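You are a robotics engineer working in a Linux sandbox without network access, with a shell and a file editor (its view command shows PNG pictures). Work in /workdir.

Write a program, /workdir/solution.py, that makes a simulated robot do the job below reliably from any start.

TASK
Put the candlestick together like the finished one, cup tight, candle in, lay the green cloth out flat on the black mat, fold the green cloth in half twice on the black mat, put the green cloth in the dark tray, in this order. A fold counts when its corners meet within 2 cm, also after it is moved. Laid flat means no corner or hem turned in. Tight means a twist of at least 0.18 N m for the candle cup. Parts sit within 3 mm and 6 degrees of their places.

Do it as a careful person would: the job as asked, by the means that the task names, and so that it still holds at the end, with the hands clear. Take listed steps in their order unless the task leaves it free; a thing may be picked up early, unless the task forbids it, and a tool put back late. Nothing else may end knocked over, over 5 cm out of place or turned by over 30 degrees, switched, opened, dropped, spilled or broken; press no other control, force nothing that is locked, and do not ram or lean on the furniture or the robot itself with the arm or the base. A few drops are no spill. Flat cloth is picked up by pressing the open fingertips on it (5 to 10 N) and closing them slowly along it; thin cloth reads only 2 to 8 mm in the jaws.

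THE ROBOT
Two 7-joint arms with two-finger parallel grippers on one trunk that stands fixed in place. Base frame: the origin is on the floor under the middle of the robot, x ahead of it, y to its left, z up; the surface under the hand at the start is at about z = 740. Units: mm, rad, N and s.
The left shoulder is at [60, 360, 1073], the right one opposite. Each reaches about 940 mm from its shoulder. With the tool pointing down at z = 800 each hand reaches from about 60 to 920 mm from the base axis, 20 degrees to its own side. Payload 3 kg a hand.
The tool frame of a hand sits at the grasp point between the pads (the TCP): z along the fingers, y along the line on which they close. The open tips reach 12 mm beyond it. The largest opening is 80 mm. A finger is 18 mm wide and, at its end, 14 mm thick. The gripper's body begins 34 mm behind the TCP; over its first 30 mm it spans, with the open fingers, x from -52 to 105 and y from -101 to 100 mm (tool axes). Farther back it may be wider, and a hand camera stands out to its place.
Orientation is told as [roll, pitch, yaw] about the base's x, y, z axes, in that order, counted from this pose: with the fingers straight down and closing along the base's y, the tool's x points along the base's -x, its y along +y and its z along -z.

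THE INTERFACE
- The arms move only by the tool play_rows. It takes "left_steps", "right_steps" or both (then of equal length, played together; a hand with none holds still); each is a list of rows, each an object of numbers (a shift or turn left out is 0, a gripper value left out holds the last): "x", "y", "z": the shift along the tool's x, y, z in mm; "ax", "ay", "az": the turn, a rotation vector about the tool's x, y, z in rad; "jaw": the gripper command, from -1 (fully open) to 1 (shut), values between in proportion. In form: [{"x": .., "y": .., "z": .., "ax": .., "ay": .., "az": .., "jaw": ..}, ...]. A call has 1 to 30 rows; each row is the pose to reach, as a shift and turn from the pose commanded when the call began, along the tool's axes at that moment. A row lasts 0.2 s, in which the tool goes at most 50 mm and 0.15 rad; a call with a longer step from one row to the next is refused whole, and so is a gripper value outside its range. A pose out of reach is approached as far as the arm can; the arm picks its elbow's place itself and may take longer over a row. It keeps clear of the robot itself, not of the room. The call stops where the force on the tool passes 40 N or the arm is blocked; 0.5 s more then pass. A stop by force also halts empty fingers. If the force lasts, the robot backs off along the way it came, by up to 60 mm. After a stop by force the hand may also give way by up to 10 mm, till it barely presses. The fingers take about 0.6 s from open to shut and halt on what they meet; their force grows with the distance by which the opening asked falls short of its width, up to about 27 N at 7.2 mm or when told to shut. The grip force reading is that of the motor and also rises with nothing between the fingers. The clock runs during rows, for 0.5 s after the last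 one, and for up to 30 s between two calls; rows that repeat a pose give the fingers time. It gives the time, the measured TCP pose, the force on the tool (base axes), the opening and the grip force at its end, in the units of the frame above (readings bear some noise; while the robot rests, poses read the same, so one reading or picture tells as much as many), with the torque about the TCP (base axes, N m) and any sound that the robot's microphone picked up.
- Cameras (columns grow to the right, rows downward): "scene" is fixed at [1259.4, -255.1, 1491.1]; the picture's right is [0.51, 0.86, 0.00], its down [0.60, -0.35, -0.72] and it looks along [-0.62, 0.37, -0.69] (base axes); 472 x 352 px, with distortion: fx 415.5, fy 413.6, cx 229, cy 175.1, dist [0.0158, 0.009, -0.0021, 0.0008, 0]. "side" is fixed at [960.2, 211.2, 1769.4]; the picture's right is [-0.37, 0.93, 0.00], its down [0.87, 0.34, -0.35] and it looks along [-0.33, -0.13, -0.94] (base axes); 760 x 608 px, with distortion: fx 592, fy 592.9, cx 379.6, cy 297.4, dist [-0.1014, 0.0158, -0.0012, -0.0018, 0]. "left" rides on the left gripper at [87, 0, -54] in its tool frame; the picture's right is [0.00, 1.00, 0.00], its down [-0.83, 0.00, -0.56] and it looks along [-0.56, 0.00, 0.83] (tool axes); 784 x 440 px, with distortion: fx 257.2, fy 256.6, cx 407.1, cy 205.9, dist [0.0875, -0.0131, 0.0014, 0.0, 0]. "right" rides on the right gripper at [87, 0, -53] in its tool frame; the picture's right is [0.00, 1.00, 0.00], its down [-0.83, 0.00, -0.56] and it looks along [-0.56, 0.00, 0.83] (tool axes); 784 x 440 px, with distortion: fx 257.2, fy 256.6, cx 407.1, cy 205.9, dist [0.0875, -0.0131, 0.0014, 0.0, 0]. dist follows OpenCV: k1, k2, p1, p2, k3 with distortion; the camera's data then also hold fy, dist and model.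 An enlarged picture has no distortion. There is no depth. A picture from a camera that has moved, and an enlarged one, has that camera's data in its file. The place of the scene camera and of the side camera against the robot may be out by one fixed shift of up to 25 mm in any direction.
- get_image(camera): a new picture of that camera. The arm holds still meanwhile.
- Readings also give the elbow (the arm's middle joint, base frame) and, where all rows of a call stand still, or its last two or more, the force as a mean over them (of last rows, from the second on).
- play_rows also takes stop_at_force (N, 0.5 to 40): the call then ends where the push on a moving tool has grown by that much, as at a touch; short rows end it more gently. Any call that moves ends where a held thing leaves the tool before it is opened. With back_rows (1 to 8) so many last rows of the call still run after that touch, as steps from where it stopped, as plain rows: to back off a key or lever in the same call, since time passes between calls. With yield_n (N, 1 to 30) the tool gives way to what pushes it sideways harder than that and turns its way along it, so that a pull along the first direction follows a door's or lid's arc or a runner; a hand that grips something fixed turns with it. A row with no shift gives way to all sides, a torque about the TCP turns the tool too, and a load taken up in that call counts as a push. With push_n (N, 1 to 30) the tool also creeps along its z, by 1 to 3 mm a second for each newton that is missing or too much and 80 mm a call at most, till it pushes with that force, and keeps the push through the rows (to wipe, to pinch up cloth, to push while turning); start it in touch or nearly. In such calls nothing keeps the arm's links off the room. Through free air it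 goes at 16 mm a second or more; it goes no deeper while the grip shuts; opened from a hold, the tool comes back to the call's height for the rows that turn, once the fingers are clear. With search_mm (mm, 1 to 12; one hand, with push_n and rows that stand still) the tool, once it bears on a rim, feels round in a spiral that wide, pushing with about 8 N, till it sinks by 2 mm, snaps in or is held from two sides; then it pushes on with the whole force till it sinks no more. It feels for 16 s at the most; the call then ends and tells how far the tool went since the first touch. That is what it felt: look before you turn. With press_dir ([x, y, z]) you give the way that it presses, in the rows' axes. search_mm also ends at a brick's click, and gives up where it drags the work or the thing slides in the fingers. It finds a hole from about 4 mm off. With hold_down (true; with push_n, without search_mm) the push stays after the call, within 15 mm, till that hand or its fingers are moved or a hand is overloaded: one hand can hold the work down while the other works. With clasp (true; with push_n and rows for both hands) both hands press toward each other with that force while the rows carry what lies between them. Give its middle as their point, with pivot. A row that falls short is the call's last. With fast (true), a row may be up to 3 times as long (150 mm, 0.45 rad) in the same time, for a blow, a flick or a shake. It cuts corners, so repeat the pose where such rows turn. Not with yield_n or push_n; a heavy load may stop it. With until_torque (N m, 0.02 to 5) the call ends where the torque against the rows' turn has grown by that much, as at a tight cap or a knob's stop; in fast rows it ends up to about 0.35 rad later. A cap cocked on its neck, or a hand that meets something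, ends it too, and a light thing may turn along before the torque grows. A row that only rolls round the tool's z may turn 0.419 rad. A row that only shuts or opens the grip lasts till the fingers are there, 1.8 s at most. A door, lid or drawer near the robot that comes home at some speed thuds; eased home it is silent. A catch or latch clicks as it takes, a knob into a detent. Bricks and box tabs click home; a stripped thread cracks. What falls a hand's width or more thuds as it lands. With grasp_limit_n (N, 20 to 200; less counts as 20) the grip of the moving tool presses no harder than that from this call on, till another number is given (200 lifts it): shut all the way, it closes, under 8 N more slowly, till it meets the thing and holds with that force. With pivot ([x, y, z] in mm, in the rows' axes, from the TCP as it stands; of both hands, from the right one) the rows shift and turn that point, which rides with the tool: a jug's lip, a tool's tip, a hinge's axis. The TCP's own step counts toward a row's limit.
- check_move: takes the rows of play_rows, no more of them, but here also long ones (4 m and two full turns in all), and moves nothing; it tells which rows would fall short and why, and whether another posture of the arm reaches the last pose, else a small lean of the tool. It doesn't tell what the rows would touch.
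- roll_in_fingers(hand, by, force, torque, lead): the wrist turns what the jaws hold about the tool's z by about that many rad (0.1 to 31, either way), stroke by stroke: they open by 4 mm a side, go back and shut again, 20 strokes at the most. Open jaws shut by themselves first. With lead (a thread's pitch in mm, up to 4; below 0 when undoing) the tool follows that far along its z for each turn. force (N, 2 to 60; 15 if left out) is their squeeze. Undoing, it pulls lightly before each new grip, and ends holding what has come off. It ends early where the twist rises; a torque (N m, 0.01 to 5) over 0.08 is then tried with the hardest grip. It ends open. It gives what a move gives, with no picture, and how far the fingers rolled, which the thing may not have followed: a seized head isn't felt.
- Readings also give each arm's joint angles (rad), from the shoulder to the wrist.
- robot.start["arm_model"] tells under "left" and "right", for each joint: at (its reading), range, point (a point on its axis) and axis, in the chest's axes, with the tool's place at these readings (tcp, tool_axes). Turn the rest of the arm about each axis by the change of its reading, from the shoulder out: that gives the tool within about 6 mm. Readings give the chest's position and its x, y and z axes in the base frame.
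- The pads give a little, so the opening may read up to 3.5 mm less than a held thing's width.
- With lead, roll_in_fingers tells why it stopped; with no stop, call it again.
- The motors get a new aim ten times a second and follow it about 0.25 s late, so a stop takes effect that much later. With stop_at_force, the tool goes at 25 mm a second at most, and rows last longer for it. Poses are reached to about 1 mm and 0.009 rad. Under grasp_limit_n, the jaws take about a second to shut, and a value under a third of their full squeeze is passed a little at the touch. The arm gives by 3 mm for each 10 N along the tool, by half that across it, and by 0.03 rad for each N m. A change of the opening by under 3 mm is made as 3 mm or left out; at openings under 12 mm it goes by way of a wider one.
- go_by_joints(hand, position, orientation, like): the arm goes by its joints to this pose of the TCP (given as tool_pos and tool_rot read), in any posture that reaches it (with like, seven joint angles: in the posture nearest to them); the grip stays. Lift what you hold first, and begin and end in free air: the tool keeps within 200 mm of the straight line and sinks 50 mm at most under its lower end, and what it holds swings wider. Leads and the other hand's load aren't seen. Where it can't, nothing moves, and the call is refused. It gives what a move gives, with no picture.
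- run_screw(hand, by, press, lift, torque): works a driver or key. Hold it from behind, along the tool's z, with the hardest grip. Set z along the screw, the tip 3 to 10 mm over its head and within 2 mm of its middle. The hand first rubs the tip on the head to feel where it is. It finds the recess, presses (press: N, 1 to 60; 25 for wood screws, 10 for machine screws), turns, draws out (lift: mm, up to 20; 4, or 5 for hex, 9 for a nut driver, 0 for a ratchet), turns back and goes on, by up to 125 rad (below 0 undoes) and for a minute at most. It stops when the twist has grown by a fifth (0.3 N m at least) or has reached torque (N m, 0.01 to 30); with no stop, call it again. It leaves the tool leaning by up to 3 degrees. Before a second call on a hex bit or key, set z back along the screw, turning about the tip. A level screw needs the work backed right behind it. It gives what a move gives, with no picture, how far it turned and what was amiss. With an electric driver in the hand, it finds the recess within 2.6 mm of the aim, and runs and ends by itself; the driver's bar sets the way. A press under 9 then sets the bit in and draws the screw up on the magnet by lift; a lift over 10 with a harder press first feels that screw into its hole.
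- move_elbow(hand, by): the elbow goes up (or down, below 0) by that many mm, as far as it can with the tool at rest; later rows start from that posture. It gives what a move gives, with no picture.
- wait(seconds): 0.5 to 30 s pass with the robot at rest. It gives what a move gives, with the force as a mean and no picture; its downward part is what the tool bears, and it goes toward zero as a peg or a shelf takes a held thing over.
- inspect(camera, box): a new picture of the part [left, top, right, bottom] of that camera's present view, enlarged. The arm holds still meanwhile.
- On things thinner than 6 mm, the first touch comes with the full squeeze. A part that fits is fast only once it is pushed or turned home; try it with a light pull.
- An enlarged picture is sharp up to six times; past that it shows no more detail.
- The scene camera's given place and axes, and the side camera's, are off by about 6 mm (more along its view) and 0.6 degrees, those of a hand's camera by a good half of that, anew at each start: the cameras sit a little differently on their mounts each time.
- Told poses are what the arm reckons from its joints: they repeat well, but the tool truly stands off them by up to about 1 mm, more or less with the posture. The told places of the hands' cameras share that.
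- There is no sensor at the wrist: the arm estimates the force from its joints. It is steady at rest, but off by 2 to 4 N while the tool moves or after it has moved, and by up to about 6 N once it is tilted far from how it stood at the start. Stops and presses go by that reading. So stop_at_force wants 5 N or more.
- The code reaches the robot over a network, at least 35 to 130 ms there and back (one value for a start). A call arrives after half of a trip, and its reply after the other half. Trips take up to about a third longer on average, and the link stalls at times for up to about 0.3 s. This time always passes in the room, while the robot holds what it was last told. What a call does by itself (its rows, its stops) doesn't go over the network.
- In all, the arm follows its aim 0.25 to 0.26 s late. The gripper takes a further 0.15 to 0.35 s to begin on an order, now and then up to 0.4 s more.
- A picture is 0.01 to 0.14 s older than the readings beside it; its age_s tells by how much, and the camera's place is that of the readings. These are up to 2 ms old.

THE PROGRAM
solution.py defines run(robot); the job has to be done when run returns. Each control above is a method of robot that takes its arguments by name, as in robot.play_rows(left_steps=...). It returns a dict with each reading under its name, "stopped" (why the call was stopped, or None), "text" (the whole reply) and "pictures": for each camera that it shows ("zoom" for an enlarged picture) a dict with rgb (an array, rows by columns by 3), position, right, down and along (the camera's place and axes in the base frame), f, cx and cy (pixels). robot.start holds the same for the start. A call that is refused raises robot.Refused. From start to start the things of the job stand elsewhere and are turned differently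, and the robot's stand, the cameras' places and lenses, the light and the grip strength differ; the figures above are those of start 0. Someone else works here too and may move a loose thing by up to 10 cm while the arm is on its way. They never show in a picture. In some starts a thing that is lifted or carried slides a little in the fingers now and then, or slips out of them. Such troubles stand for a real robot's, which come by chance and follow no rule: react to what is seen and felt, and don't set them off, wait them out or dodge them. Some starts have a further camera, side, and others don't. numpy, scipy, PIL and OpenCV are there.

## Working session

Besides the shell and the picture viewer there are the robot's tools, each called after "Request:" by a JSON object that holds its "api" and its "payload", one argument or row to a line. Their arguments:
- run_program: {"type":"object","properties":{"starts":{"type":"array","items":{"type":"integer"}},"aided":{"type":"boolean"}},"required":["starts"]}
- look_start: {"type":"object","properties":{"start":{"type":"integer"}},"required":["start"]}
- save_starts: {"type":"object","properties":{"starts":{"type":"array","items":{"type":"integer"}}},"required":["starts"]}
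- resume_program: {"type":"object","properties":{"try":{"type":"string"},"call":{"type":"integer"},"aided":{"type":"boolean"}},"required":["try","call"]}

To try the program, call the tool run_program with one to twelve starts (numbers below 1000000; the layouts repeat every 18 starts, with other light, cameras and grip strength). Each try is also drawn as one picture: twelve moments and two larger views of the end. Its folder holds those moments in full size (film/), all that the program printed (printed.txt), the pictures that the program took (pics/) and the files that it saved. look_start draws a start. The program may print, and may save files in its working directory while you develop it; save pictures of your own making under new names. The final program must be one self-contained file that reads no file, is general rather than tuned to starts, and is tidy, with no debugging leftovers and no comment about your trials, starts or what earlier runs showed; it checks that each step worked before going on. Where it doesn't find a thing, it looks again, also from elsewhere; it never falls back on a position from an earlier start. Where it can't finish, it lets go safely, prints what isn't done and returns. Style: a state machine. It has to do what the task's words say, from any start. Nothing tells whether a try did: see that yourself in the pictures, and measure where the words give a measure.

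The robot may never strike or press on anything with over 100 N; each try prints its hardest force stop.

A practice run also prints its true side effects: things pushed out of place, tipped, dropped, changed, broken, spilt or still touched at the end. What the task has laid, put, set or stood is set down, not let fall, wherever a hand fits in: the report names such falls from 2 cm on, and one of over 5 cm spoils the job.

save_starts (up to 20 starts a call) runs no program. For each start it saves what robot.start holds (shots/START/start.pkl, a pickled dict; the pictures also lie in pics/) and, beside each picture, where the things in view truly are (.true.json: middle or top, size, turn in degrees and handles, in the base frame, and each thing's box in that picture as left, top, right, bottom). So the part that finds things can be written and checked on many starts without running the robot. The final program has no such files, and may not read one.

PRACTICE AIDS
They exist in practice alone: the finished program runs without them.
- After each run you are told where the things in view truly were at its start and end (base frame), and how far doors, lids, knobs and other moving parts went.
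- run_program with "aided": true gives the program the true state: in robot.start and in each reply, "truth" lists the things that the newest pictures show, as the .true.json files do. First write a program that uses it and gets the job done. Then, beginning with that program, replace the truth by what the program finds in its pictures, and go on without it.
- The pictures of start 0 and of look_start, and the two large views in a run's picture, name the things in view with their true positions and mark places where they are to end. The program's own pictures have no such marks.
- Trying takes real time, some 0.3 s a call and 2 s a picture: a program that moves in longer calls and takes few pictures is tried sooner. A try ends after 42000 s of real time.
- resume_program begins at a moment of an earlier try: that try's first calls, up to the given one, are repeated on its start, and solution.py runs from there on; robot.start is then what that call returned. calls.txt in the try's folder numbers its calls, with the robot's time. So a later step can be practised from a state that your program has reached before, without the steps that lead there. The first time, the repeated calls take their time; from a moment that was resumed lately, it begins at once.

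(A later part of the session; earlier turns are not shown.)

```bash
cd /workdir && ls && wc -l src/*.py dev/*.py tools/*.py
```

```text
dev
pics
runs
shots
solution.py
src
start0
tools
view
    35 src/00_head.py
   270 src/10_geometry.py
   178 src/20_arms.py
   231 src/30_table.py
   129 src/50_bench.py
   408 src/70_cloth.py
   105 dev/bench1.py
   138 dev/cloth1.py
    49 dev/cloth2.py
    27 dev/dbg.py
    30 dev/lib.py
    35 dev/pinch1.py
     5 tools/build.py
    25 tools/cam.py
    36 tools/fake.py
    14 tools/grasps.py
    36 tools/head0.py
    76 tools/head1.py
    22 tools/hems.py
    10 tools/lg.py
    17 tools/mont.py
    31 tools/off.py
     8 tools/pick.py
    20 tools/reach.py
     8 tools/tops.py
    15 tools/truth.py
  1958 total
```

```bash
cd /workdir && cat src/00_head.py src/10_geometry.py
```

```text
"""Put a candlestick together, then spread, fold and put away a cloth.

Lengths are in mm, angles in rad, all in the robot's base frame.  The file holds, in this order: poses and
cameras, the arms, seeing the table, keeping clear of things, the candlestick, the cloth, and the state machine.
"""
import functools
import itertools
import math
from dataclasses import dataclass, field

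import cv2
import numpy as np
from scipy import ndimage
from scipy.optimize import least_squares, minimize
from scipy.spatial import ConvexHull, KDTree
from scipy.spatial.transform import Rotation

HANDS = ("left", "right")
SHOULDER = {"left": np.array([60.0, 360.0, 1073.0]), "right": np.array([60.0, -360.0, 1073.0])}
YAW_RANGE = {"left": (-3.35, 1.80), "right": (-1.80, 3.35)}  # about the way from the shoulder to the hand
ARM_SPAN = 719.0  # shoulder to wrist, stretched out
UPPER_ARM, FOREARM = 327.0, 393.0
WRIST_BACK, WRIST_ASIDE = 207.0, 88.0  # the wrist joint, from the TCP
TIP = 12.0  # the fingertips reach this far beyond the TCP
TABLE_GUESS = 740.0
MAT_THICKNESS = 2.0
CLOTH_SIDE, STRIPE_PITCH, STRIPE_WIDTH = 292.0, 48.7, 9.5
UP = np.array([0.0, 0.0, 1.0])
FINGERS_DOWN = np.diag([-1.0, 1.0, -1.0])


class Setback(Exception):
    """A step did not work; the state machine looks again and tries anew."""


# ---------------------------------------------------------------------------------------------------------------
# Poses and cameras
# ---------------------------------------------------------------------------------------------------------------

def norm(v):
    return float(np.linalg.norm(v))


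def unit(v):
    return np.asarray(v, float) / max(norm(v), 1e-9)


def way(angle):
    return np.array([math.cos(angle), math.sin(angle)])


def angle_of(v):
    return math.atan2(v[1], v[0])


def wrap(angle, period=2 * math.pi):
    return (angle + period / 2) % period - period / 2


def left_of(v):
    return np.array([-v[1], v[0]])


def at(xy, z):
    """Points of the plane, put at a height."""
    xy = np.asarray(xy, float)[..., :2]
    return np.concatenate([xy, np.broadcast_to(np.asarray(z, float)[..., None], xy.shape[:-1] + (1,))], -1)


def lean_turn(lean):
    return Rotation.from_rotvec([lean[1], -lean[0], 0.0]).as_matrix()


class Pose:
    """A tool pose: the TCP, the yaw (not wrapped) and the lean, a level vector toward which the fingers point."""

    def __init__(self, point, yaw=0.0, lean=(0.0, 0.0)):
        self.point = np.array(point, float)
        self.yaw = float(yaw)
        self.lean = np.array(lean, float)
        self.axes = lean_turn(self.lean) @ Rotation.from_euler("z", self.yaw).as_matrix() @ FINGERS_DOWN

    @classmethod
    def from_axes(cls, point, axes, yaw_near):
        lean = unit(axes[:2, 2]) * math.atan2(norm(axes[:2, 2]), -axes[2, 2])
        upright = lean_turn(lean).T @ axes @ FINGERS_DOWN
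        return cls(point, yaw_near + wrap(angle_of(upright[:2, 0]) - yaw_near), lean)

    def to(self, point):
        return Pose(point, self.yaw, self.lean)

    def moved(self, shift):
        return self.to(self.point + shift)

    def at_height(self, z):
        return self.to(at(self.point, z))

    def turned(self, angle):
        return Pose(self.point, self.yaw + angle, self.lean)

    def blend(self, other, share):
        pairs = ((self.point, other.point), (self.yaw, other.yaw), (self.lean, other.lean))
        return Pose(*(a + share * (b - a) for a, b in pairs))

    def angle_to(self, other):
        return abs(other.yaw - self.yaw) + norm(other.lean - self.lean)

    def place(self, points):
        """Tool coordinates to base coordinates."""
        return self.point + np.asarray(points) @ self.axes.T


def heading(hand, point):
    return angle_of(np.asarray(point)[:2] - SHOULDER[hand][:2])


def wrist_of(hand, pose):
    along = pose.axes[:, 2]
    back = pose.point - WRIST_BACK * along
    home = SHOULDER[hand] - back
    return back + WRIST_ASIDE * unit(home - (home @ along) * along)


def reach_left(hand, pose):
    """How much farther the arm could stretch in this pose."""
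    return ARM_SPAN - norm(wrist_of(hand, pose) - SHOULDER[hand])


def yaw_allowed(hand, pose):
    low, high = YAW_RANGE[hand]
    return low <= pose.yaw - heading(hand, pose.point) <= high


def within_reach(hand, point, yaw, spare=8.0, most=0.7):
    """The pose at this point that leans outward no more than the reach demands, or None."""
    for tilt in np.arange(0.0, most + 1e-6, 0.025):
        pose = Pose(point, yaw, tilt * way(heading(hand, point)))
        if reach_left(hand, pose) >= spare:
            return pose
    return None


class View:
    """A picture with the camera that took it."""

    def __init__(self, picture, camera):
        self.camera = camera
        self.rgb = np.ascontiguousarray(picture["rgb"], np.uint8)
        self.told_position = np.array(picture["position"], float)
        told = np.array([picture["right"], picture["down"], picture["along"]], float).T
        self.told_axes = Rotation.from_matrix(told).as_matrix()
        self.focal = np.array([picture["f"], picture.get("fy", picture["f"])], float)
        self.middle = np.array([picture["cx"], picture["cy"]], float)
        self.dist = np.array(picture.get("dist", np.zeros(5)), float)
        self.size = np.array(self.rgb.shape[1::-1])
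        self.hidden = np.zeros(self.rgb.shape[:2], np.uint8)
        self.correct(np.zeros(6))

    def hsv(self):
        """Hue (degrees, red in the middle of -60 to 300), saturation and value of each pixel."""
        smooth = cv2.GaussianBlur(self.rgb.astype(np.float32) / 255, (0, 0), 0.8)
        hue, saturation, value = cv2.split(cv2.cvtColor(smooth, cv2.COLOR_RGB2HSV))
        return (hue + 60) % 360 - 60, saturation, value

    def paint(self, mask, points, value=1):
        """Draw a convex solid into a mask of this picture."""
        pixels = self.project(points)
        pixels = pixels[pixels[:, 0] > -1e4]
        if len(pixels) > 2:
            cv2.fillConvexPoly(mask, cv2.convexHull(np.round(pixels * 16).astype(np.int32)), value, shift=4)
        return mask

    def correct(self, error):
        """Allow for the camera's seat on its mount: a shift and a turn, in the camera's axes."""
        self.position = self.told_position + self.told_axes @ error[:3]
        self.axes = self.told_axes @ Rotation.from_rotvec(error[3:]).as_matrix()
        return self

    def project(self, points):
        """Pixels of points; those behind or far beside the camera land outside the picture."""
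        local = (np.asarray(points, float) - self.position) @ self.axes
        depth = np.maximum(local[..., 2], 1e-3)
        x, y = local[..., 0] / depth, local[..., 1] / depth
        r2 = x * x + y * y
        k1, k2, p1, p2, k3 = self.dist
        gain = 1 + r2 * (k1 + r2 * (k2 + r2 * k3))
        bent = np.stack([x * gain + 2 * p1 * x * y + p2 * (r2 + 2 * x * x),
                         y * gain + p1 * (r2 + 2 * y * y) + 2 * p2 * x * y], -1)
        return np.where((r2 < 4.0)[..., None], bent * self.focal + self.middle, -1e4)

    def sees(self, points, border=2.0):
        """Which points lie in the picture and not behind a hand."""
        pixels = self.project(points)
        inside = np.all((pixels >= border) & (pixels <= self.size - 1 - border), -1)
        index = np.clip(pixels, 0, self.size - 1).astype(int)
        return inside & (self.hidden[index[..., 1], index[..., 0]] == 0)

    def on_plane(self, pixels, z):
        """Where the rays through these pixels meet the level plane at z."""
        flat = (np.asarray(pixels, float).reshape(-1, 1, 2) - self.middle) / self.focal
        flat = cv2.undistortPoints(flat, np.eye(3), self.dist).reshape(-1, 2)
        rays = at(flat, 1.0) @ self.axes.T
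        return self.position + rays * ((z - self.position[2]) / np.minimum(rays[:, 2], -1e-3))[:, None]

    def sample(self, points, image=None):
        """The picture's values (or those of a map made from it) at a 2-D array of points."""
        pixels = self.project(points).astype(np.float32)
        image = self.rgb if image is None else np.asarray(image, np.float32)
        return cv2.remap(image, pixels[..., 0], pixels[..., 1], cv2.INTER_LINEAR)


class Grid:
    """A patch of the table as an array: rows along x, columns along y."""

    def __init__(self, low, high, cell):
        self.low, self.cell = np.array(low, float), cell
        steps = [np.arange(a, b, cell) for a, b in zip(low, high)]
        self.xy = np.stack(np.meshgrid(*steps, indexing="ij"), -1)
        self.shape = self.xy.shape[:2]

    def lookup(self, array, points, outside=0):
        index = np.round((np.asarray(points)[..., :2] - self.low) / self.cell).astype(int)
        inside = np.all((index >= 0) & (index < self.shape), -1)
        index = np.clip(index, 0, np.array(self.shape) - 1)
        return np.where(inside, array[index[..., 0], index[..., 1]], outside)

    def outline(self, mask):
        """The points round the largest patch of a mask, anticlockwise from above."""
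        contours, _ = cv2.findContours(mask.astype(np.uint8), cv2.RETR_EXTERNAL, cv2.CHAIN_APPROX_NONE)
        contour = max(contours, key=cv2.contourArea)[:, 0, ::-1].astype(np.float32)
        turning = 1 if cv2.contourArea(contour, oriented=True) > 0 else -1
        return self.low + contour[::turning].astype(float) * self.cell


@dataclass
class Rectangle:
    """A level rectangle whose first axis is the one nearest to the base's x."""
    centre: np.ndarray
    size: np.ndarray
    yaw: float

    @classmethod
    def around(cls, points):
        centre, size, degrees = cv2.minAreaRect(np.asarray(points, np.float32))
        yaw = wrap(math.radians(degrees), math.pi / 2)
        swapped = abs(wrap(math.radians(degrees) - yaw, math.pi)) > 1.0
        return cls(np.array(centre), np.array(size[::-1] if swapped else size), yaw)

    @property
    def axes(self):
        return np.array([way(self.yaw), left_of(way(self.yaw))])

    def place(self, local):
        return self.centre + np.asarray(local, float) @ self.axes

    def local(self, points):
        return (np.asarray(points, float)[..., :2] - self.centre) @ self.axes.T

    def corners(self):
        """Near right, far right, far left, near left."""
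        return self.place(np.array([[-1, -1], [1, -1], [1, 1], [-1, 1]]) * self.size / 2)

    def outside(self, points):
        """How far points lie outside (below 0: inside)."""
        return np.max(np.abs(self.local(points)) - self.size / 2, -1)


def box_corners(x, y, z):
    return np.array(list(itertools.product(x, y, z)), float)


def hand_solids(opening):
    """A hand as convex solids, each given by its corners in the tool frame; the fingers come first."""
    half = opening / 2
    finger = np.r_[box_corners((-10, 10), (half, half + 14), (-8, TIP)),
                   box_corners((-11, 11), (half + 4, half + 29), (-34, -24))]
    ring = np.array([way(angle) for angle in np.linspace(0, 2 * math.pi, 10, endpoint=False)])
    return [finger, finger * [1, -1, 1],
            box_corners((-22, 22), (-101, 101), (-100, -34)),
            box_corners((-52, -22), (-16, 16), (-78, -43)),
            box_corners((72, 105), (-15, 15), (-78, -44)),
            box_corners((22, 80), (-8, 8), (-100, -72)),
            box_corners((-25, 25), (0, 92), (-145, -110)),
            np.r_[at(46 * ring, -100), at(55 * ring, -210)]]


@functools.cache
def hand_skin(opening):
    """Points all over each solid of a hand."""
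    return [filled(corners, 9.0) for corners in hand_solids(opening)]


def filled(corners, spacing):
    """Points all over a convex solid."""
    hull = ConvexHull(corners)
    points = [corners]
    for a, b, c in corners[hull.simplices]:
        count = math.ceil(max(norm(b - a), norm(c - a), norm(c - b)) / spacing)
        shares = np.array([(i, j) for i in range(count + 1) for j in range(count + 1 - i)]) / count
        points.append(a + shares @ np.array([b - a, c - a]))
    points = np.concatenate(points)
    return points[np.unique(np.round(points / (0.7 * spacing)), axis=0, return_index=True)[1]]
```

```bash
cd /workdir && cat src/20_arms.py src/30_table.py
```

```text
# ---------------------------------------------------------------------------------------------------------------
# The arms
# ---------------------------------------------------------------------------------------------------------------

class Arms:
    """Moves the hands through poses given in the base frame, and takes pictures."""

    ROWS_PER_CALL = 30
    TURN_PER_ROW = 0.135
    ROLL_PER_ROW = 0.38

    def __init__(self, robot):
        self.robot = robot
        self.reading = robot.start
        self.fell_short = False
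        self.camera_error = {hand: np.zeros(6) for hand in HANDS}
        self.aim = {hand: self.pose(hand) for hand in HANDS}

    def pose(self, hand):
        """The measured pose; the last joint tells how far the wrist is wound up."""
        point = self.reading[hand + "_tool_pos"]
        axes = Rotation.from_euler("xyz", self.reading[hand + "_tool_rot"]).as_matrix() @ FINGERS_DOWN
        wound = self.reading[hand + "_joint angles"][6]
        return Pose.from_axes(point, axes, heading(hand, point) + (wound if hand == "left" else -wound))

    def width(self, hand):
        return self.reading[hand + "_width"]

    def force(self, hand):
        return np.array(self.reading[hand + "_ft_force"], float)

    def squeeze(self, hand):
        return self.reading[hand + "_gripper_force"]

    def row(self, hand, pose, width):
        start = self.aim[hand]
        shift = start.axes.T @ (pose.point - start.point)
        turn = Rotation.from_matrix(start.axes.T @ pose.axes).as_rotvec()
        if norm(pose.lean - start.lean) < 1e-9:
            turn = np.array([0.0, 0.0, start.yaw - pose.yaw])
        elif abs(pose.yaw - start.yaw) > math.pi:
            turn *= 1 - 2 * math.pi / norm(turn)
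        row = dict(zip(("x", "y", "z", "ax", "ay", "az"), map(float, np.r_[shift, turn])))
        if width is not None:
            row["jaw"] = float(np.clip(1 - width / 40, -1, 1))
        return row

    def play(self, poses, widths=None, **options):
        """One call: for each hand a list of poses, one to a row, and maybe one of openings.  Tells why it stopped."""
        steps = {hand + "_steps": [self.row(hand, pose, widths[hand][i] if widths else None)
                                   for i, pose in enumerate(rows)] for hand, rows in poses.items()}
        before = dict(self.aim)
        self.reading = self.robot.play_rows(**steps, **options)
        stopped = self.reading["stopped"]
        self.fell_short = "out of reach" in self.reading["text"]
        for hand, rows in poses.items():
            self.track_aim(hand, [before[hand]] + rows, stopped, "push_n" in options)
        return stopped

    def track_aim(self, hand, rows, stopped, pushed):
        """Rows count from the commanded pose, which is not told: follow it from the rows and the readings."""
        if stopped:
            self.aim[hand] = self.pose(hand)
            return
        self.aim[hand] = rows[-1]
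        measured = self.pose(hand)
        astray = norm(measured.point - rows[-1].point) > 4.0 or rows[-1].angle_to(measured) > 0.05
        if pushed or self.fell_short:
            self.aim[hand] = measured
        elif norm(self.force(hand)) < 7.0:
            self.aim[hand] = rows[-1].blend(measured, 0.6 if astray else 0.25)

    def follow(self, paths, step=40.0, width=None, rest=0, **options):
        """Go through waypoints, both hands in step.  Tells why it stopped, or None."""
        rows = {hand: [] for hand in paths}
        here = {hand: self.aim[hand] for hand in paths}
        for leg in zip(*paths.values()):
            goals = dict(zip(paths, leg))
            count = max(self.rows_needed(here[hand], goals[hand], step) for hand in paths)
            for hand in paths:
                rows[hand] += [here[hand].blend(goals[hand], (i + 1) / count) for i in range(count)]
            here = goals
        rows = {hand: poses + poses[-1:] * rest for hand, poses in rows.items()}
        total = len(next(iter(rows.values())))
        first = 0
        while first < total:
            last = self.end_of_call(rows, first, total)
            part = {hand: poses[first:last] for hand, poses in rows.items()}
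            widths = None if width is None else {hand: [width] * (last - first) for hand in paths}
            if any(self.rows_needed(self.aim[hand], part[hand][0], 46.0, 0.148) > 1 for hand in paths):
                stopped = self.follow({hand: part[hand][:1] for hand in paths}, min(step, 30.0), width, **options)
                last = first + 1
            else:
                stopped = self.play(part, widths, **options)
            if stopped:
                return stopped
            first = last
        return None

    def rows_needed(self, start, goal, step, turn=TURN_PER_ROW):
        only_rolls = norm(goal.point - start.point) < 1e-6 and norm(goal.lean - start.lean) < 1e-9
        turns = start.angle_to(goal) / (self.ROLL_PER_ROW + 1e-6 if only_rolls else turn)
        return max(1, math.ceil(max(norm(goal.point - start.point) / step, turns) - 1e-6))

    def end_of_call(self, rows, first, total):
        """A call takes 30 rows and well under half a turn."""
        last = first + 1
        while last < min(total, first + self.ROWS_PER_CALL) and all(
                self.aim[hand].angle_to(poses[last]) < 2.9 for hand, poses in rows.items()):
            last += 1
        return last

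    def can_follow(self, paths):
        """Whether the robot reckons that it can go through these waypoints."""
        rows = {hand: [] for hand in paths}
        here = {hand: self.aim[hand] for hand in paths}
        for leg in zip(*paths.values()):
            goals = dict(zip(paths, leg))
            count = max(self.rows_needed(here[hand], goals[hand], 600.0, 1.2) for hand in paths)
            for hand in paths:
                rows[hand] += [self.row(hand, here[hand].blend(goals[hand], (i + 1) / count), None)
                               for i in range(count)]
            here = goals
        try:
            reply = self.robot.check_move(**{hand + "_steps": steps for hand, steps in rows.items()})
        except self.robot.Refused:
            return False
        return "would fall short" not in reply["text"]

    def move(self, hand, *poses, **options):
        return self.follow({hand: poses}, **options)

    def roll(self, hand, angle):
        return self.move(hand, self.aim[hand].turned(angle))

    def jaws(self, width, *hands, **options):
        """Open or shut the jaws; a call that ends early, as when soft things give, is repeated."""
        for _ in range(4):
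            if not self.play({hand: [self.aim[hand]] for hand in hands}, {hand: [width] for hand in hands}, **options):
                return

    def wait(self, seconds):
        self.reading = self.robot.wait(seconds=seconds)

    def view(self, picture, camera):
        view = View(picture, camera).correct(self.camera_error[camera])
        for hand in HANDS:
            solids = hand_skin(4 * round(self.width(hand) / 4))
            for points in solids[:3] if hand == camera else solids:
                view.paint(view.hidden, self.pose(hand).place(points))
        margin = 2 * int(view.focal[0] / 60) + 1
        view.hidden = cv2.dilate(view.hidden, np.ones((margin, margin), np.uint8))
        return view

    def look(self, camera):
        return self.view(self.robot.get_image(camera=camera)["pictures"][camera], camera)

    def lens(self, hand):
        """The hand's camera as it stands now, without a new picture."""
        start = self.robot.start
        view = View(start["pictures"][hand], hand)
        axes = Rotation.from_euler("xyz", start[hand + "_tool_rot"]).as_matrix() @ FINGERS_DOWN
        pose = self.pose(hand)
        view.told_position = pose.place(axes.T @ (view.told_position - start[hand + "_tool_pos"]))
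        view.told_axes = pose.axes @ axes.T @ view.told_axes
        return view.correct(self.camera_error[hand])

    def zoom(self, hand, points):
        """An enlarged picture from the hand's camera that takes in these points."""
        lens = self.lens(hand)
        pixels = np.clip(lens.project(points).reshape(-1, 2), 0, lens.size)
        low, high = pixels.min(0), pixels.max(0)
        size = lens.size * np.clip(np.max((high - low) / lens.size), 1 / 6, 0.95)
        corner = np.clip((low + high - size) / 2, 0, lens.size - size)
        box = [int(v) for v in np.r_[corner, corner + size]]
        return self.view(self.robot.inspect(camera=hand, box=box)["pictures"]["zoom"], hand)


# ---------------------------------------------------------------------------------------------------------------
# Seeing the table: colours, the mat, the tray and the cloth
# ---------------------------------------------------------------------------------------------------------------

def green(view):
    hue, saturation, value = view.hsv
    return (hue > 100) & (hue < 178) & (saturation > 0.2) & (saturation * value > 0.03)


def black(view):
    _, saturation, value = view.hsv
    return (saturation * value < 0.06) & (value < 0.36)


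def brown(view):
    hue, saturation, value = view.hsv
    return (hue > -25) & (hue < 25) & (saturation > 0.1) & (saturation * value > 0.035)


def disc(radius):
    size = 2 * int(round(radius)) + 1
    return cv2.getStructuringElement(cv2.MORPH_ELLIPSE, (size, size))


def opened(mask, radius):
    return cv2.morphologyEx(mask.astype(np.uint8), cv2.MORPH_OPEN, disc(radius)) > 0


def closed(mask, radius):
    return cv2.morphologyEx(mask.astype(np.uint8), cv2.MORPH_CLOSE, disc(radius)) > 0


def grown(mask, radius):
    return cv2.dilate(mask.astype(np.uint8), disc(radius)) > 0


def patches(mask):
    """The connected patches of a mask, largest first."""
    count, labels, stats, _ = cv2.connectedComponentsWithStats(mask.astype(np.uint8))
    return [labels == k for k in sorted(range(1, count), key=lambda k: -stats[k, cv2.CC_STAT_AREA])[:40]]


def seen_as(colour, views, grid, z):
    """The cells of a level plane that have this colour in most of the views that show them."""
    points = at(grid.xy, z)
    shown = np.array([view.sees(points) for view in views])
    votes = np.array([view.sample(points, colour(view)) for view in views])
    return (votes * shown).sum(0) > 0.5 * shown.sum(0)


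def cloth_pixels(view):
    """Green, with the white stripes that lie between or beside it."""
    hue, saturation, value = view.hsv
    body = opened(green(view), 1)
    reach = view.focal[0] * 16.0 / (view.position[2] - TABLE_GUESS)
    gap = cv2.distanceTransform((~body).astype(np.uint8), cv2.DIST_L2, 3)
    mat_level = value[black(view) & (gap > reach) & (gap < 3 * reach)]
    bright = value > 1.6 * (np.median(mat_level) if len(mat_level) > 50 else 0.2)
    stripes = bright & ((saturation < 0.17) | ((hue > 55) & (hue < 190))) & (gap < reach)
    return closed(body | stripes, max(1, reach / 8)) & (view.hidden == 0)


def find_mat(views, table_z):
    """The large black square, roughly; None if no view shows it."""
    grid = Grid((350, -700), (1250, 700), 3.0)
    dark = seen_as(lambda view: black(view) | cloth_pixels(view), views, grid, table_z + MAT_THICKNESS)
    for patch in patches(opened(ndimage.binary_fill_holes(dark), 8)):
        mat = Rectangle.around(grid.xy[patch])
        if 250 < mat.size.min() and mat.size.max() < 520 and patch.sum() * grid.cell ** 2 > 0.8 * mat.size.prod():
            return mat
    return None


def mat_edge_pixels(view, mat, table_z, reach):
    """Pixels on the mat's edges, each with the number of its edge and the height of the rim that shows."""
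    found = []
    offsets = np.linspace(-reach - 3, reach + 3, 61)
    corners = mat.corners()
    for edge in range(4):
        start, end = corners[edge], corners[(edge + 1) % 4]
        outward = -left_of(unit(end - start))
        z = table_z + (0.0 if (view.position[:2] - start) @ outward > 0 else MAT_THICKNESS)
        feet = start + np.linspace(0.04, 0.96, 24)[:, None] * (end - start)
        points = at(feet[:, None] + offsets[:, None] * outward, z)
        levels = ndimage.uniform_filter1d(view.sample(points, view.rgb[..., 0]), 3, axis=1)
        for line, level, shown in zip(points, levels, view.sees(points, 6).all(1)):
            inside, outside = level[:6].mean(), level[-6:].mean()
            bright = level > (inside + outside) / 2
            steps = np.flatnonzero(np.diff(bright))
            if shown and inside < 85 and outside > 1.7 * inside and len(steps) == 1:
                k = steps[0]
                share = ((inside + outside) / 2 - level[k]) / (level[k + 1] - level[k])
                found.append((*view.project(line[k] + share * (line[k + 1] - line[k])), edge, z))
    return np.array(found).reshape(-1, 4)


def fit_mat_and_cameras(views, mat, table_z):
    """The mat's edges must coincide in all views: that tells how each hand's camera sits on its mount."""
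    spread = np.array([3.0, 3.0, 3.0, 0.006, 0.006, 0.006])

    def unpack(x):
        return Rectangle(x[:2], x[2:4], x[4] / 200), {hand: x[5 + 6 * k:11 + 6 * k] * spread
                                                      for k, hand in enumerate(HANDS)}

    def misses(x, marks):
        rectangle, errors = unpack(x)
        parts = [0.3 * x[5:]]
        for view, mark in zip(views, marks):
            if len(mark):
                local = rectangle.local(view.correct(errors[view.camera]).on_plane(mark[:, :2], mark[:, 3]))
                edge = mark[:, 2].astype(int)
                axis, sign = (edge + 1) % 2, np.array([-1, 1, 1, -1])[edge]
                parts.append(sign * local[np.arange(len(edge)), axis] - rectangle.size[axis] / 2)
        return np.concatenate(parts)

    x = np.r_[mat.centre, mat.size, mat.yaw * 200, np.zeros(12)]
    for reach in (16.0, 6.0, 3.0):
        marks = [mat_edge_pixels(view, unpack(x)[0], table_z, reach) for view in views]
        x = least_squares(misses, x, args=(marks,), loss="soft_l1", f_scale=0.4).x
        rest = misses(x, marks)[12:]
    mat, errors = unpack(x)
    for view in views:
        view.correct(errors[view.camera])
    if len(rest) < 100 or np.median(np.abs(rest)) > 1.0:
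        raise Setback("the mat's edges do not agree between the pictures")
    return mat, errors


def find_tray(views, table_z):
    """The rim of the dark tray, or None."""
    grid = Grid((450, -700), (1150, 800), 2.5)
    points = at(grid.xy, table_z + 25.0)
    shown = np.array([view.sees(points) for view in views])
    votes = np.array([view.sample(points, closed(brown(view) | (view.hsv[2] < 0.16), 2)) > 0.5 for view in views])
    dark = (votes | ~shown).all(0) & shown.any(0)
    for patch in patches(opened(ndimage.binary_fill_holes(dark), 10)):
        tray = Rectangle.around(grid.xy[patch])
        if 170 < tray.size.min() and tray.size.max() < 290 and patch.sum() * grid.cell ** 2 > 0.85 * tray.size.prod():
            return tray
    return None


@dataclass
class Tip:
    """A point of the cloth's outline that is worth a pinch."""
    point: np.ndarray
    inward: np.ndarray
    sides: np.ndarray  # the ways in which the outline leaves it
    likeness: float  # how well it looks like one of the cloth's own corners, up to 1


class Shape:
    """The cloth from above."""

    def __init__(self, view, z, around):
        self.grid = Grid(np.asarray(around) - 330, np.asarray(around) + 330, 1.0)
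        points = at(self.grid.xy, z)
        found = patches(opened(closed(view.sample(points, cloth_pixels(view)) > 0.5, 2), 1.5))
        if not found or found[0].sum() < 3000:
            raise Setback("the cloth is not in view")
        self.mask = ndimage.binary_fill_holes(found[0])
        self.shown = view.sees(points)
        self.outline = self.grid.outline(self.mask)
        self.area = float(self.mask.sum())
        self.centre = self.grid.xy[self.mask].mean(0)
        colour = view.sample(points).astype(float) + 1
        paleness = colour[..., 0] / colour[..., 1]
        self.stripes = self.mask & (paleness > (np.percentile(paleness[self.mask], 35) + 1) / 2)

    @property
    def whole(self):
        return bool(self.shown[grown(self.mask, 3)].all())

    def covers(self, points):
        return self.grid.lookup(self.mask, points, False)

    def tips(self, bluntest=2.45):
        ring = ndimage.gaussian_filter1d(self.outline, 1.5, axis=0, mode="wrap")
        back, ahead = np.roll(ring, 22, 0) - ring, np.roll(ring, -22, 0) - ring
        angles = np.arctan2(ahead[:, 0] * back[:, 1] - ahead[:, 1] * back[:, 0], (back * ahead).sum(1)) % (2 * math.pi)
        sharpest = ndimage.minimum_filter1d(angles, 25, mode="wrap")
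        tips = []
        for k in np.flatnonzero((angles == sharpest) & (angles < bluntest)):
            around = np.roll(self.outline, 50 - k, 0)[:101]
            if self.grid.lookup(self.shown, around[50] + 8 * box_corners((-1, 1), (-1, 1), (0,))[:, :2]).all():
                near = around[40:61]
                point = near[np.argmin(near @ (unit(back[k]) + unit(ahead[k])))]
                sides = np.array([unit(around[80:92].mean(0) - around[55:62].mean(0)),
                                  unit(around[9:21].mean(0) - around[39:46].mean(0))])
                tips.append(Tip(point, unit(sides.sum(0)), sides, self.corner_likeness(point, sides)))
        return tips

    def hem_ends(self, tip):
        """How far the outline runs straight on from a tip: a point near the end of each long run."""
        ring = np.roll(self.outline, -np.argmin(np.linalg.norm(self.outline - tip.point, axis=1)), 0) - tip.point
        ends = []
        for turning in (1, -1):
            run = ring[::turning]
            straight = [k for k in range(40, min(len(run) // 2, 330), 4) if norm(run[k]) < CLOTH_SIDE
                        and np.abs(run[:k] @ left_of(unit(run[k]))).max() < 8.0]
            if straight and norm(run[straight[-1]]) > 175.0:
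                along = unit(run[straight[-1]])
                for back in (30.0, 70.0):
                    point = tip.point + run[np.argmin(np.abs(run[:straight[-1]] @ along - norm(run[straight[-1]]) + back))]
                    ends.append(Tip(point, turning * left_of(along), np.array([along, -along]), 0.0))
        return ends

    def weave(self, point):
        """The direction of the threads near a point, up to a quarter turn."""
        slopes = np.gradient(ndimage.gaussian_filter(self.stripes.astype(float), 2.0))
        slope = slopes[0] + 1j * slopes[1]
        weight = np.exp(-((self.grid.xy - point) ** 2).sum(-1) / 35.0 ** 2) * ~grown(~self.mask, 4)
        return float(np.angle((weight * slope ** 4 / (np.abs(slope) ** 2 + 1e-9)).sum()) / 4)

    def corner_likeness(self, point, sides):
        """A true corner is square, and the stripes run along one of its hems at their proper distances."""
        along, across = np.meshgrid(np.arange(4.0, 46.0, 2.0), np.arange(1.0, 66.0, 1.0))
        best = 0.0
        for first, second in (sides, sides[::-1]):
            for slant in np.linspace(-0.2, 0.2, 5):
                spots = point + along[..., None] * first + (across + slant * along)[..., None] * second
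                inside = self.covers(spots)
                seen = self.grid.lookup(self.stripes, spots, False)
                for start, scale in itertools.product((0.0, STRIPE_WIDTH), (0.86, 0.93, 1.0, 1.06)):
                    due = (across / scale + start) % STRIPE_PITCH < STRIPE_WIDTH
                    due &= inside & (across > 1.5 * start)
                    overlap = 2 * (seen & due).sum() / (seen.sum() + due.sum() + 1)
                    best = max(best, overlap * min(1.0, inside.mean() + 0.1))
        return best * math.exp(-(sides[0] @ sides[1] / 0.55) ** 2)
```

```bash
cd /workdir && cat src/50_bench.py
```

```text
# ---------------------------------------------------------------------------------------------------------------
# Keeping clear of things
# ---------------------------------------------------------------------------------------------------------------

def hand_points(pose, opening, solids=slice(None)):
    return pose.place(np.concatenate(hand_skin(4 * math.ceil(opening / 4))[solids]))


def forearm_points(hand, pose):
    """The underside of the wrist and of the forearm, with the elbow up."""
    wrist = wrist_of(hand, pose)
    span = min(norm(wrist - SHOULDER[hand]), ARM_SPAN)
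    line = unit(wrist - SHOULDER[hand])
    along = (UPPER_ARM ** 2 - FOREARM ** 2 + span ** 2) / (2 * span)
    elbow = SHOULDER[hand] + along * line + math.sqrt(max(UPPER_ARM ** 2 - along ** 2, 0)) * unit(UP - line[2] * line)
    spine = np.r_[np.linspace(pose.point - WRIST_BACK * pose.axes[:, 2], wrist, 5), np.linspace(wrist, elbow, 16)]
    aside = at(left_of(unit(line[:2])), 0.0)
    rib = np.array([math.cos(a) * aside - math.sin(a) * UP for a in np.linspace(0, math.pi, 9)])
    return (spine[:, None] + 62.0 * rib).reshape(-1, 3)


def gap_between_hands(poses, opening):
    left, right = (hand_points(poses[hand], opening)[::2] for hand in HANDS)
    return min(float(KDTree(left).query(right, distance_upper_bound=60.0)[0].min()), 60.0)


class Bench:
    """What is known of the table, and how the hands get about above it."""

    CRUISE = 320.0  # over the table: above all that stands within reach

    def __init__(self, robot):
        self.arms = Arms(robot)
        self.table_z = TABLE_GUESS
        self.mat = self.tray = None
        self.grid = Grid((400, -750), (1150, 850), 5.0)
        self.heights = np.zeros(self.grid.shape)  # of the things that are not part of the job
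        self.top = np.ones(self.grid.shape, bool)  # where the table is
        self.standing = {}  # the job's things, each as upright cylinders: (place, radius, height)

    @property
    def mat_z(self):
        return self.table_z + MAT_THICKNESS

    def room(self, points, ignore=()):
        """The least distance from these points to the things on the table, up to 30 mm."""
        height = points[:, 2] - self.table_z
        least = 30.0
        for margin, heights in self.padded:
            if np.any(height < self.grid.lookup(heights, points, -99.0)):
                least = margin - 5.0
                break
        for name, cylinders in self.standing.items():
            for place, radius, top in () if name in ignore else cylinders:
                aside, above = np.linalg.norm(points[:, :2] - place, axis=1) - radius, height - top
                distance = np.hypot(np.maximum(aside, 0), np.maximum(above, 0)) + np.minimum(np.maximum(aside, above), 0)
                least = min(least, float(distance.min()))
        return least

    def note_heights(self, heights):
        self.heights = heights
        self.padded = [(margin, np.where(tall > 0, tall + margin, -99.0)) for margin in (0.0, 5.0, 10.0, 20.0, 30.0)
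                       for tall in [cv2.dilate(heights, disc(margin / self.grid.cell))]]

    def room_for(self, hand, pose, opening, ignore=()):
        return self.room(np.r_[hand_points(pose, opening), forearm_points(hand, pose)], ignore)

    def resting(self, pose, opening, z, hover=0.0):
        """The pose raised or lowered till the fingertips hover over a plane, the rest of the hand clear of it."""
        tips = hand_points(pose, opening, slice(2))[:, 2].min() - z - hover
        body = hand_points(pose, opening, slice(2, None))[:, 2].min() - z - 10.0
        return pose.moved(-UP * min(tips, body))

    def aloft(self, hand, point, yaw):
        pose = within_reach(hand, at(point, self.table_z + self.CRUISE), yaw, most=1.0)
        if pose is None:
            raise Setback("a place is out of reach")
        return pose

    def rise(self, *hands):
        """Straight up to cruising height."""
        low = [hand for hand in hands if self.arms.aim[hand].point[2] < self.table_z + self.CRUISE - 15.0]
        paths = {}
        for hand in low:
            here = self.arms.aim[hand]
            top = here.at_height(self.table_z + self.CRUISE)
            back = max(0.0, 10.0 - reach_left(hand, top)) * 1.3
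            paths[hand] = [here.blend(top, 0.4).moved(at(-0.2 * back * way(heading(hand, top.point)), 0.0)),
                           top.moved(at(-back * way(heading(hand, top.point)), 0.0))]
        if paths:
            self.arms.follow(paths, step=44.0)

    def parking(self, hand, yaw=None):
        side = 310.0 if hand == "left" else -390.0
        middle = 90.0 if self.mat is None else self.mat.centre[1]
        return Pose((530.0, middle + side, self.table_z + self.CRUISE), self.arms.aim[hand].yaw if yaw is None else yaw)

    def park(self, *hands):
        self.rise(*hands)
        away = [hand for hand in hands if norm(self.arms.aim[hand].point - self.parking(hand).point) > 20.0]
        paths = {}
        for hand in away:
            spot = self.parking(hand)
            low, high = heading(hand, spot.point) + np.array(YAW_RANGE[hand])
            paths[hand] = [self.parking(hand, np.clip(spot.yaw, low, high))]
        if paths:
            self.arms.follow(paths, step=44.0)

    def cruise(self, hand, pose, **options):
        """Up, and across to a pose at cruising height; wide turns are made on the spot, where they go faster."""
        self.rise(hand)
        here = self.arms.aim[hand]
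        turn = pose.yaw - here.yaw
        on_the_way = max(norm(pose.point - here.point) / 44.0 * Arms.TURN_PER_ROW - norm(pose.lean - here.lean), 0.3)
        first = here.turned(turn - math.copysign(on_the_way, turn))
        path = [first, pose] if abs(turn) > on_the_way + 0.5 and yaw_allowed(hand, first) else [pose]
        if self.arms.move(hand, *path, step=44.0, **options):
            raise Setback("the " + hand + " hand was stopped on its way")

    def overhead(self, hand, point, height=400.0):
        """The pose from which the hand's camera looks straight down on a point."""
        for lean in np.arange(0.4, 0.75, 0.05):
            pose = Pose(np.zeros(3), math.pi if hand == "right" else -math.pi, (lean, 0.0))
            pose = pose.to(at(point, self.table_z + height) - pose.place([87.0, 0.0, -54.0]))
            if reach_left(hand, pose) > 8.0:
                return pose
        return self.overhead(hand, point - 20.0 * way(heading(hand, point)), height)
```

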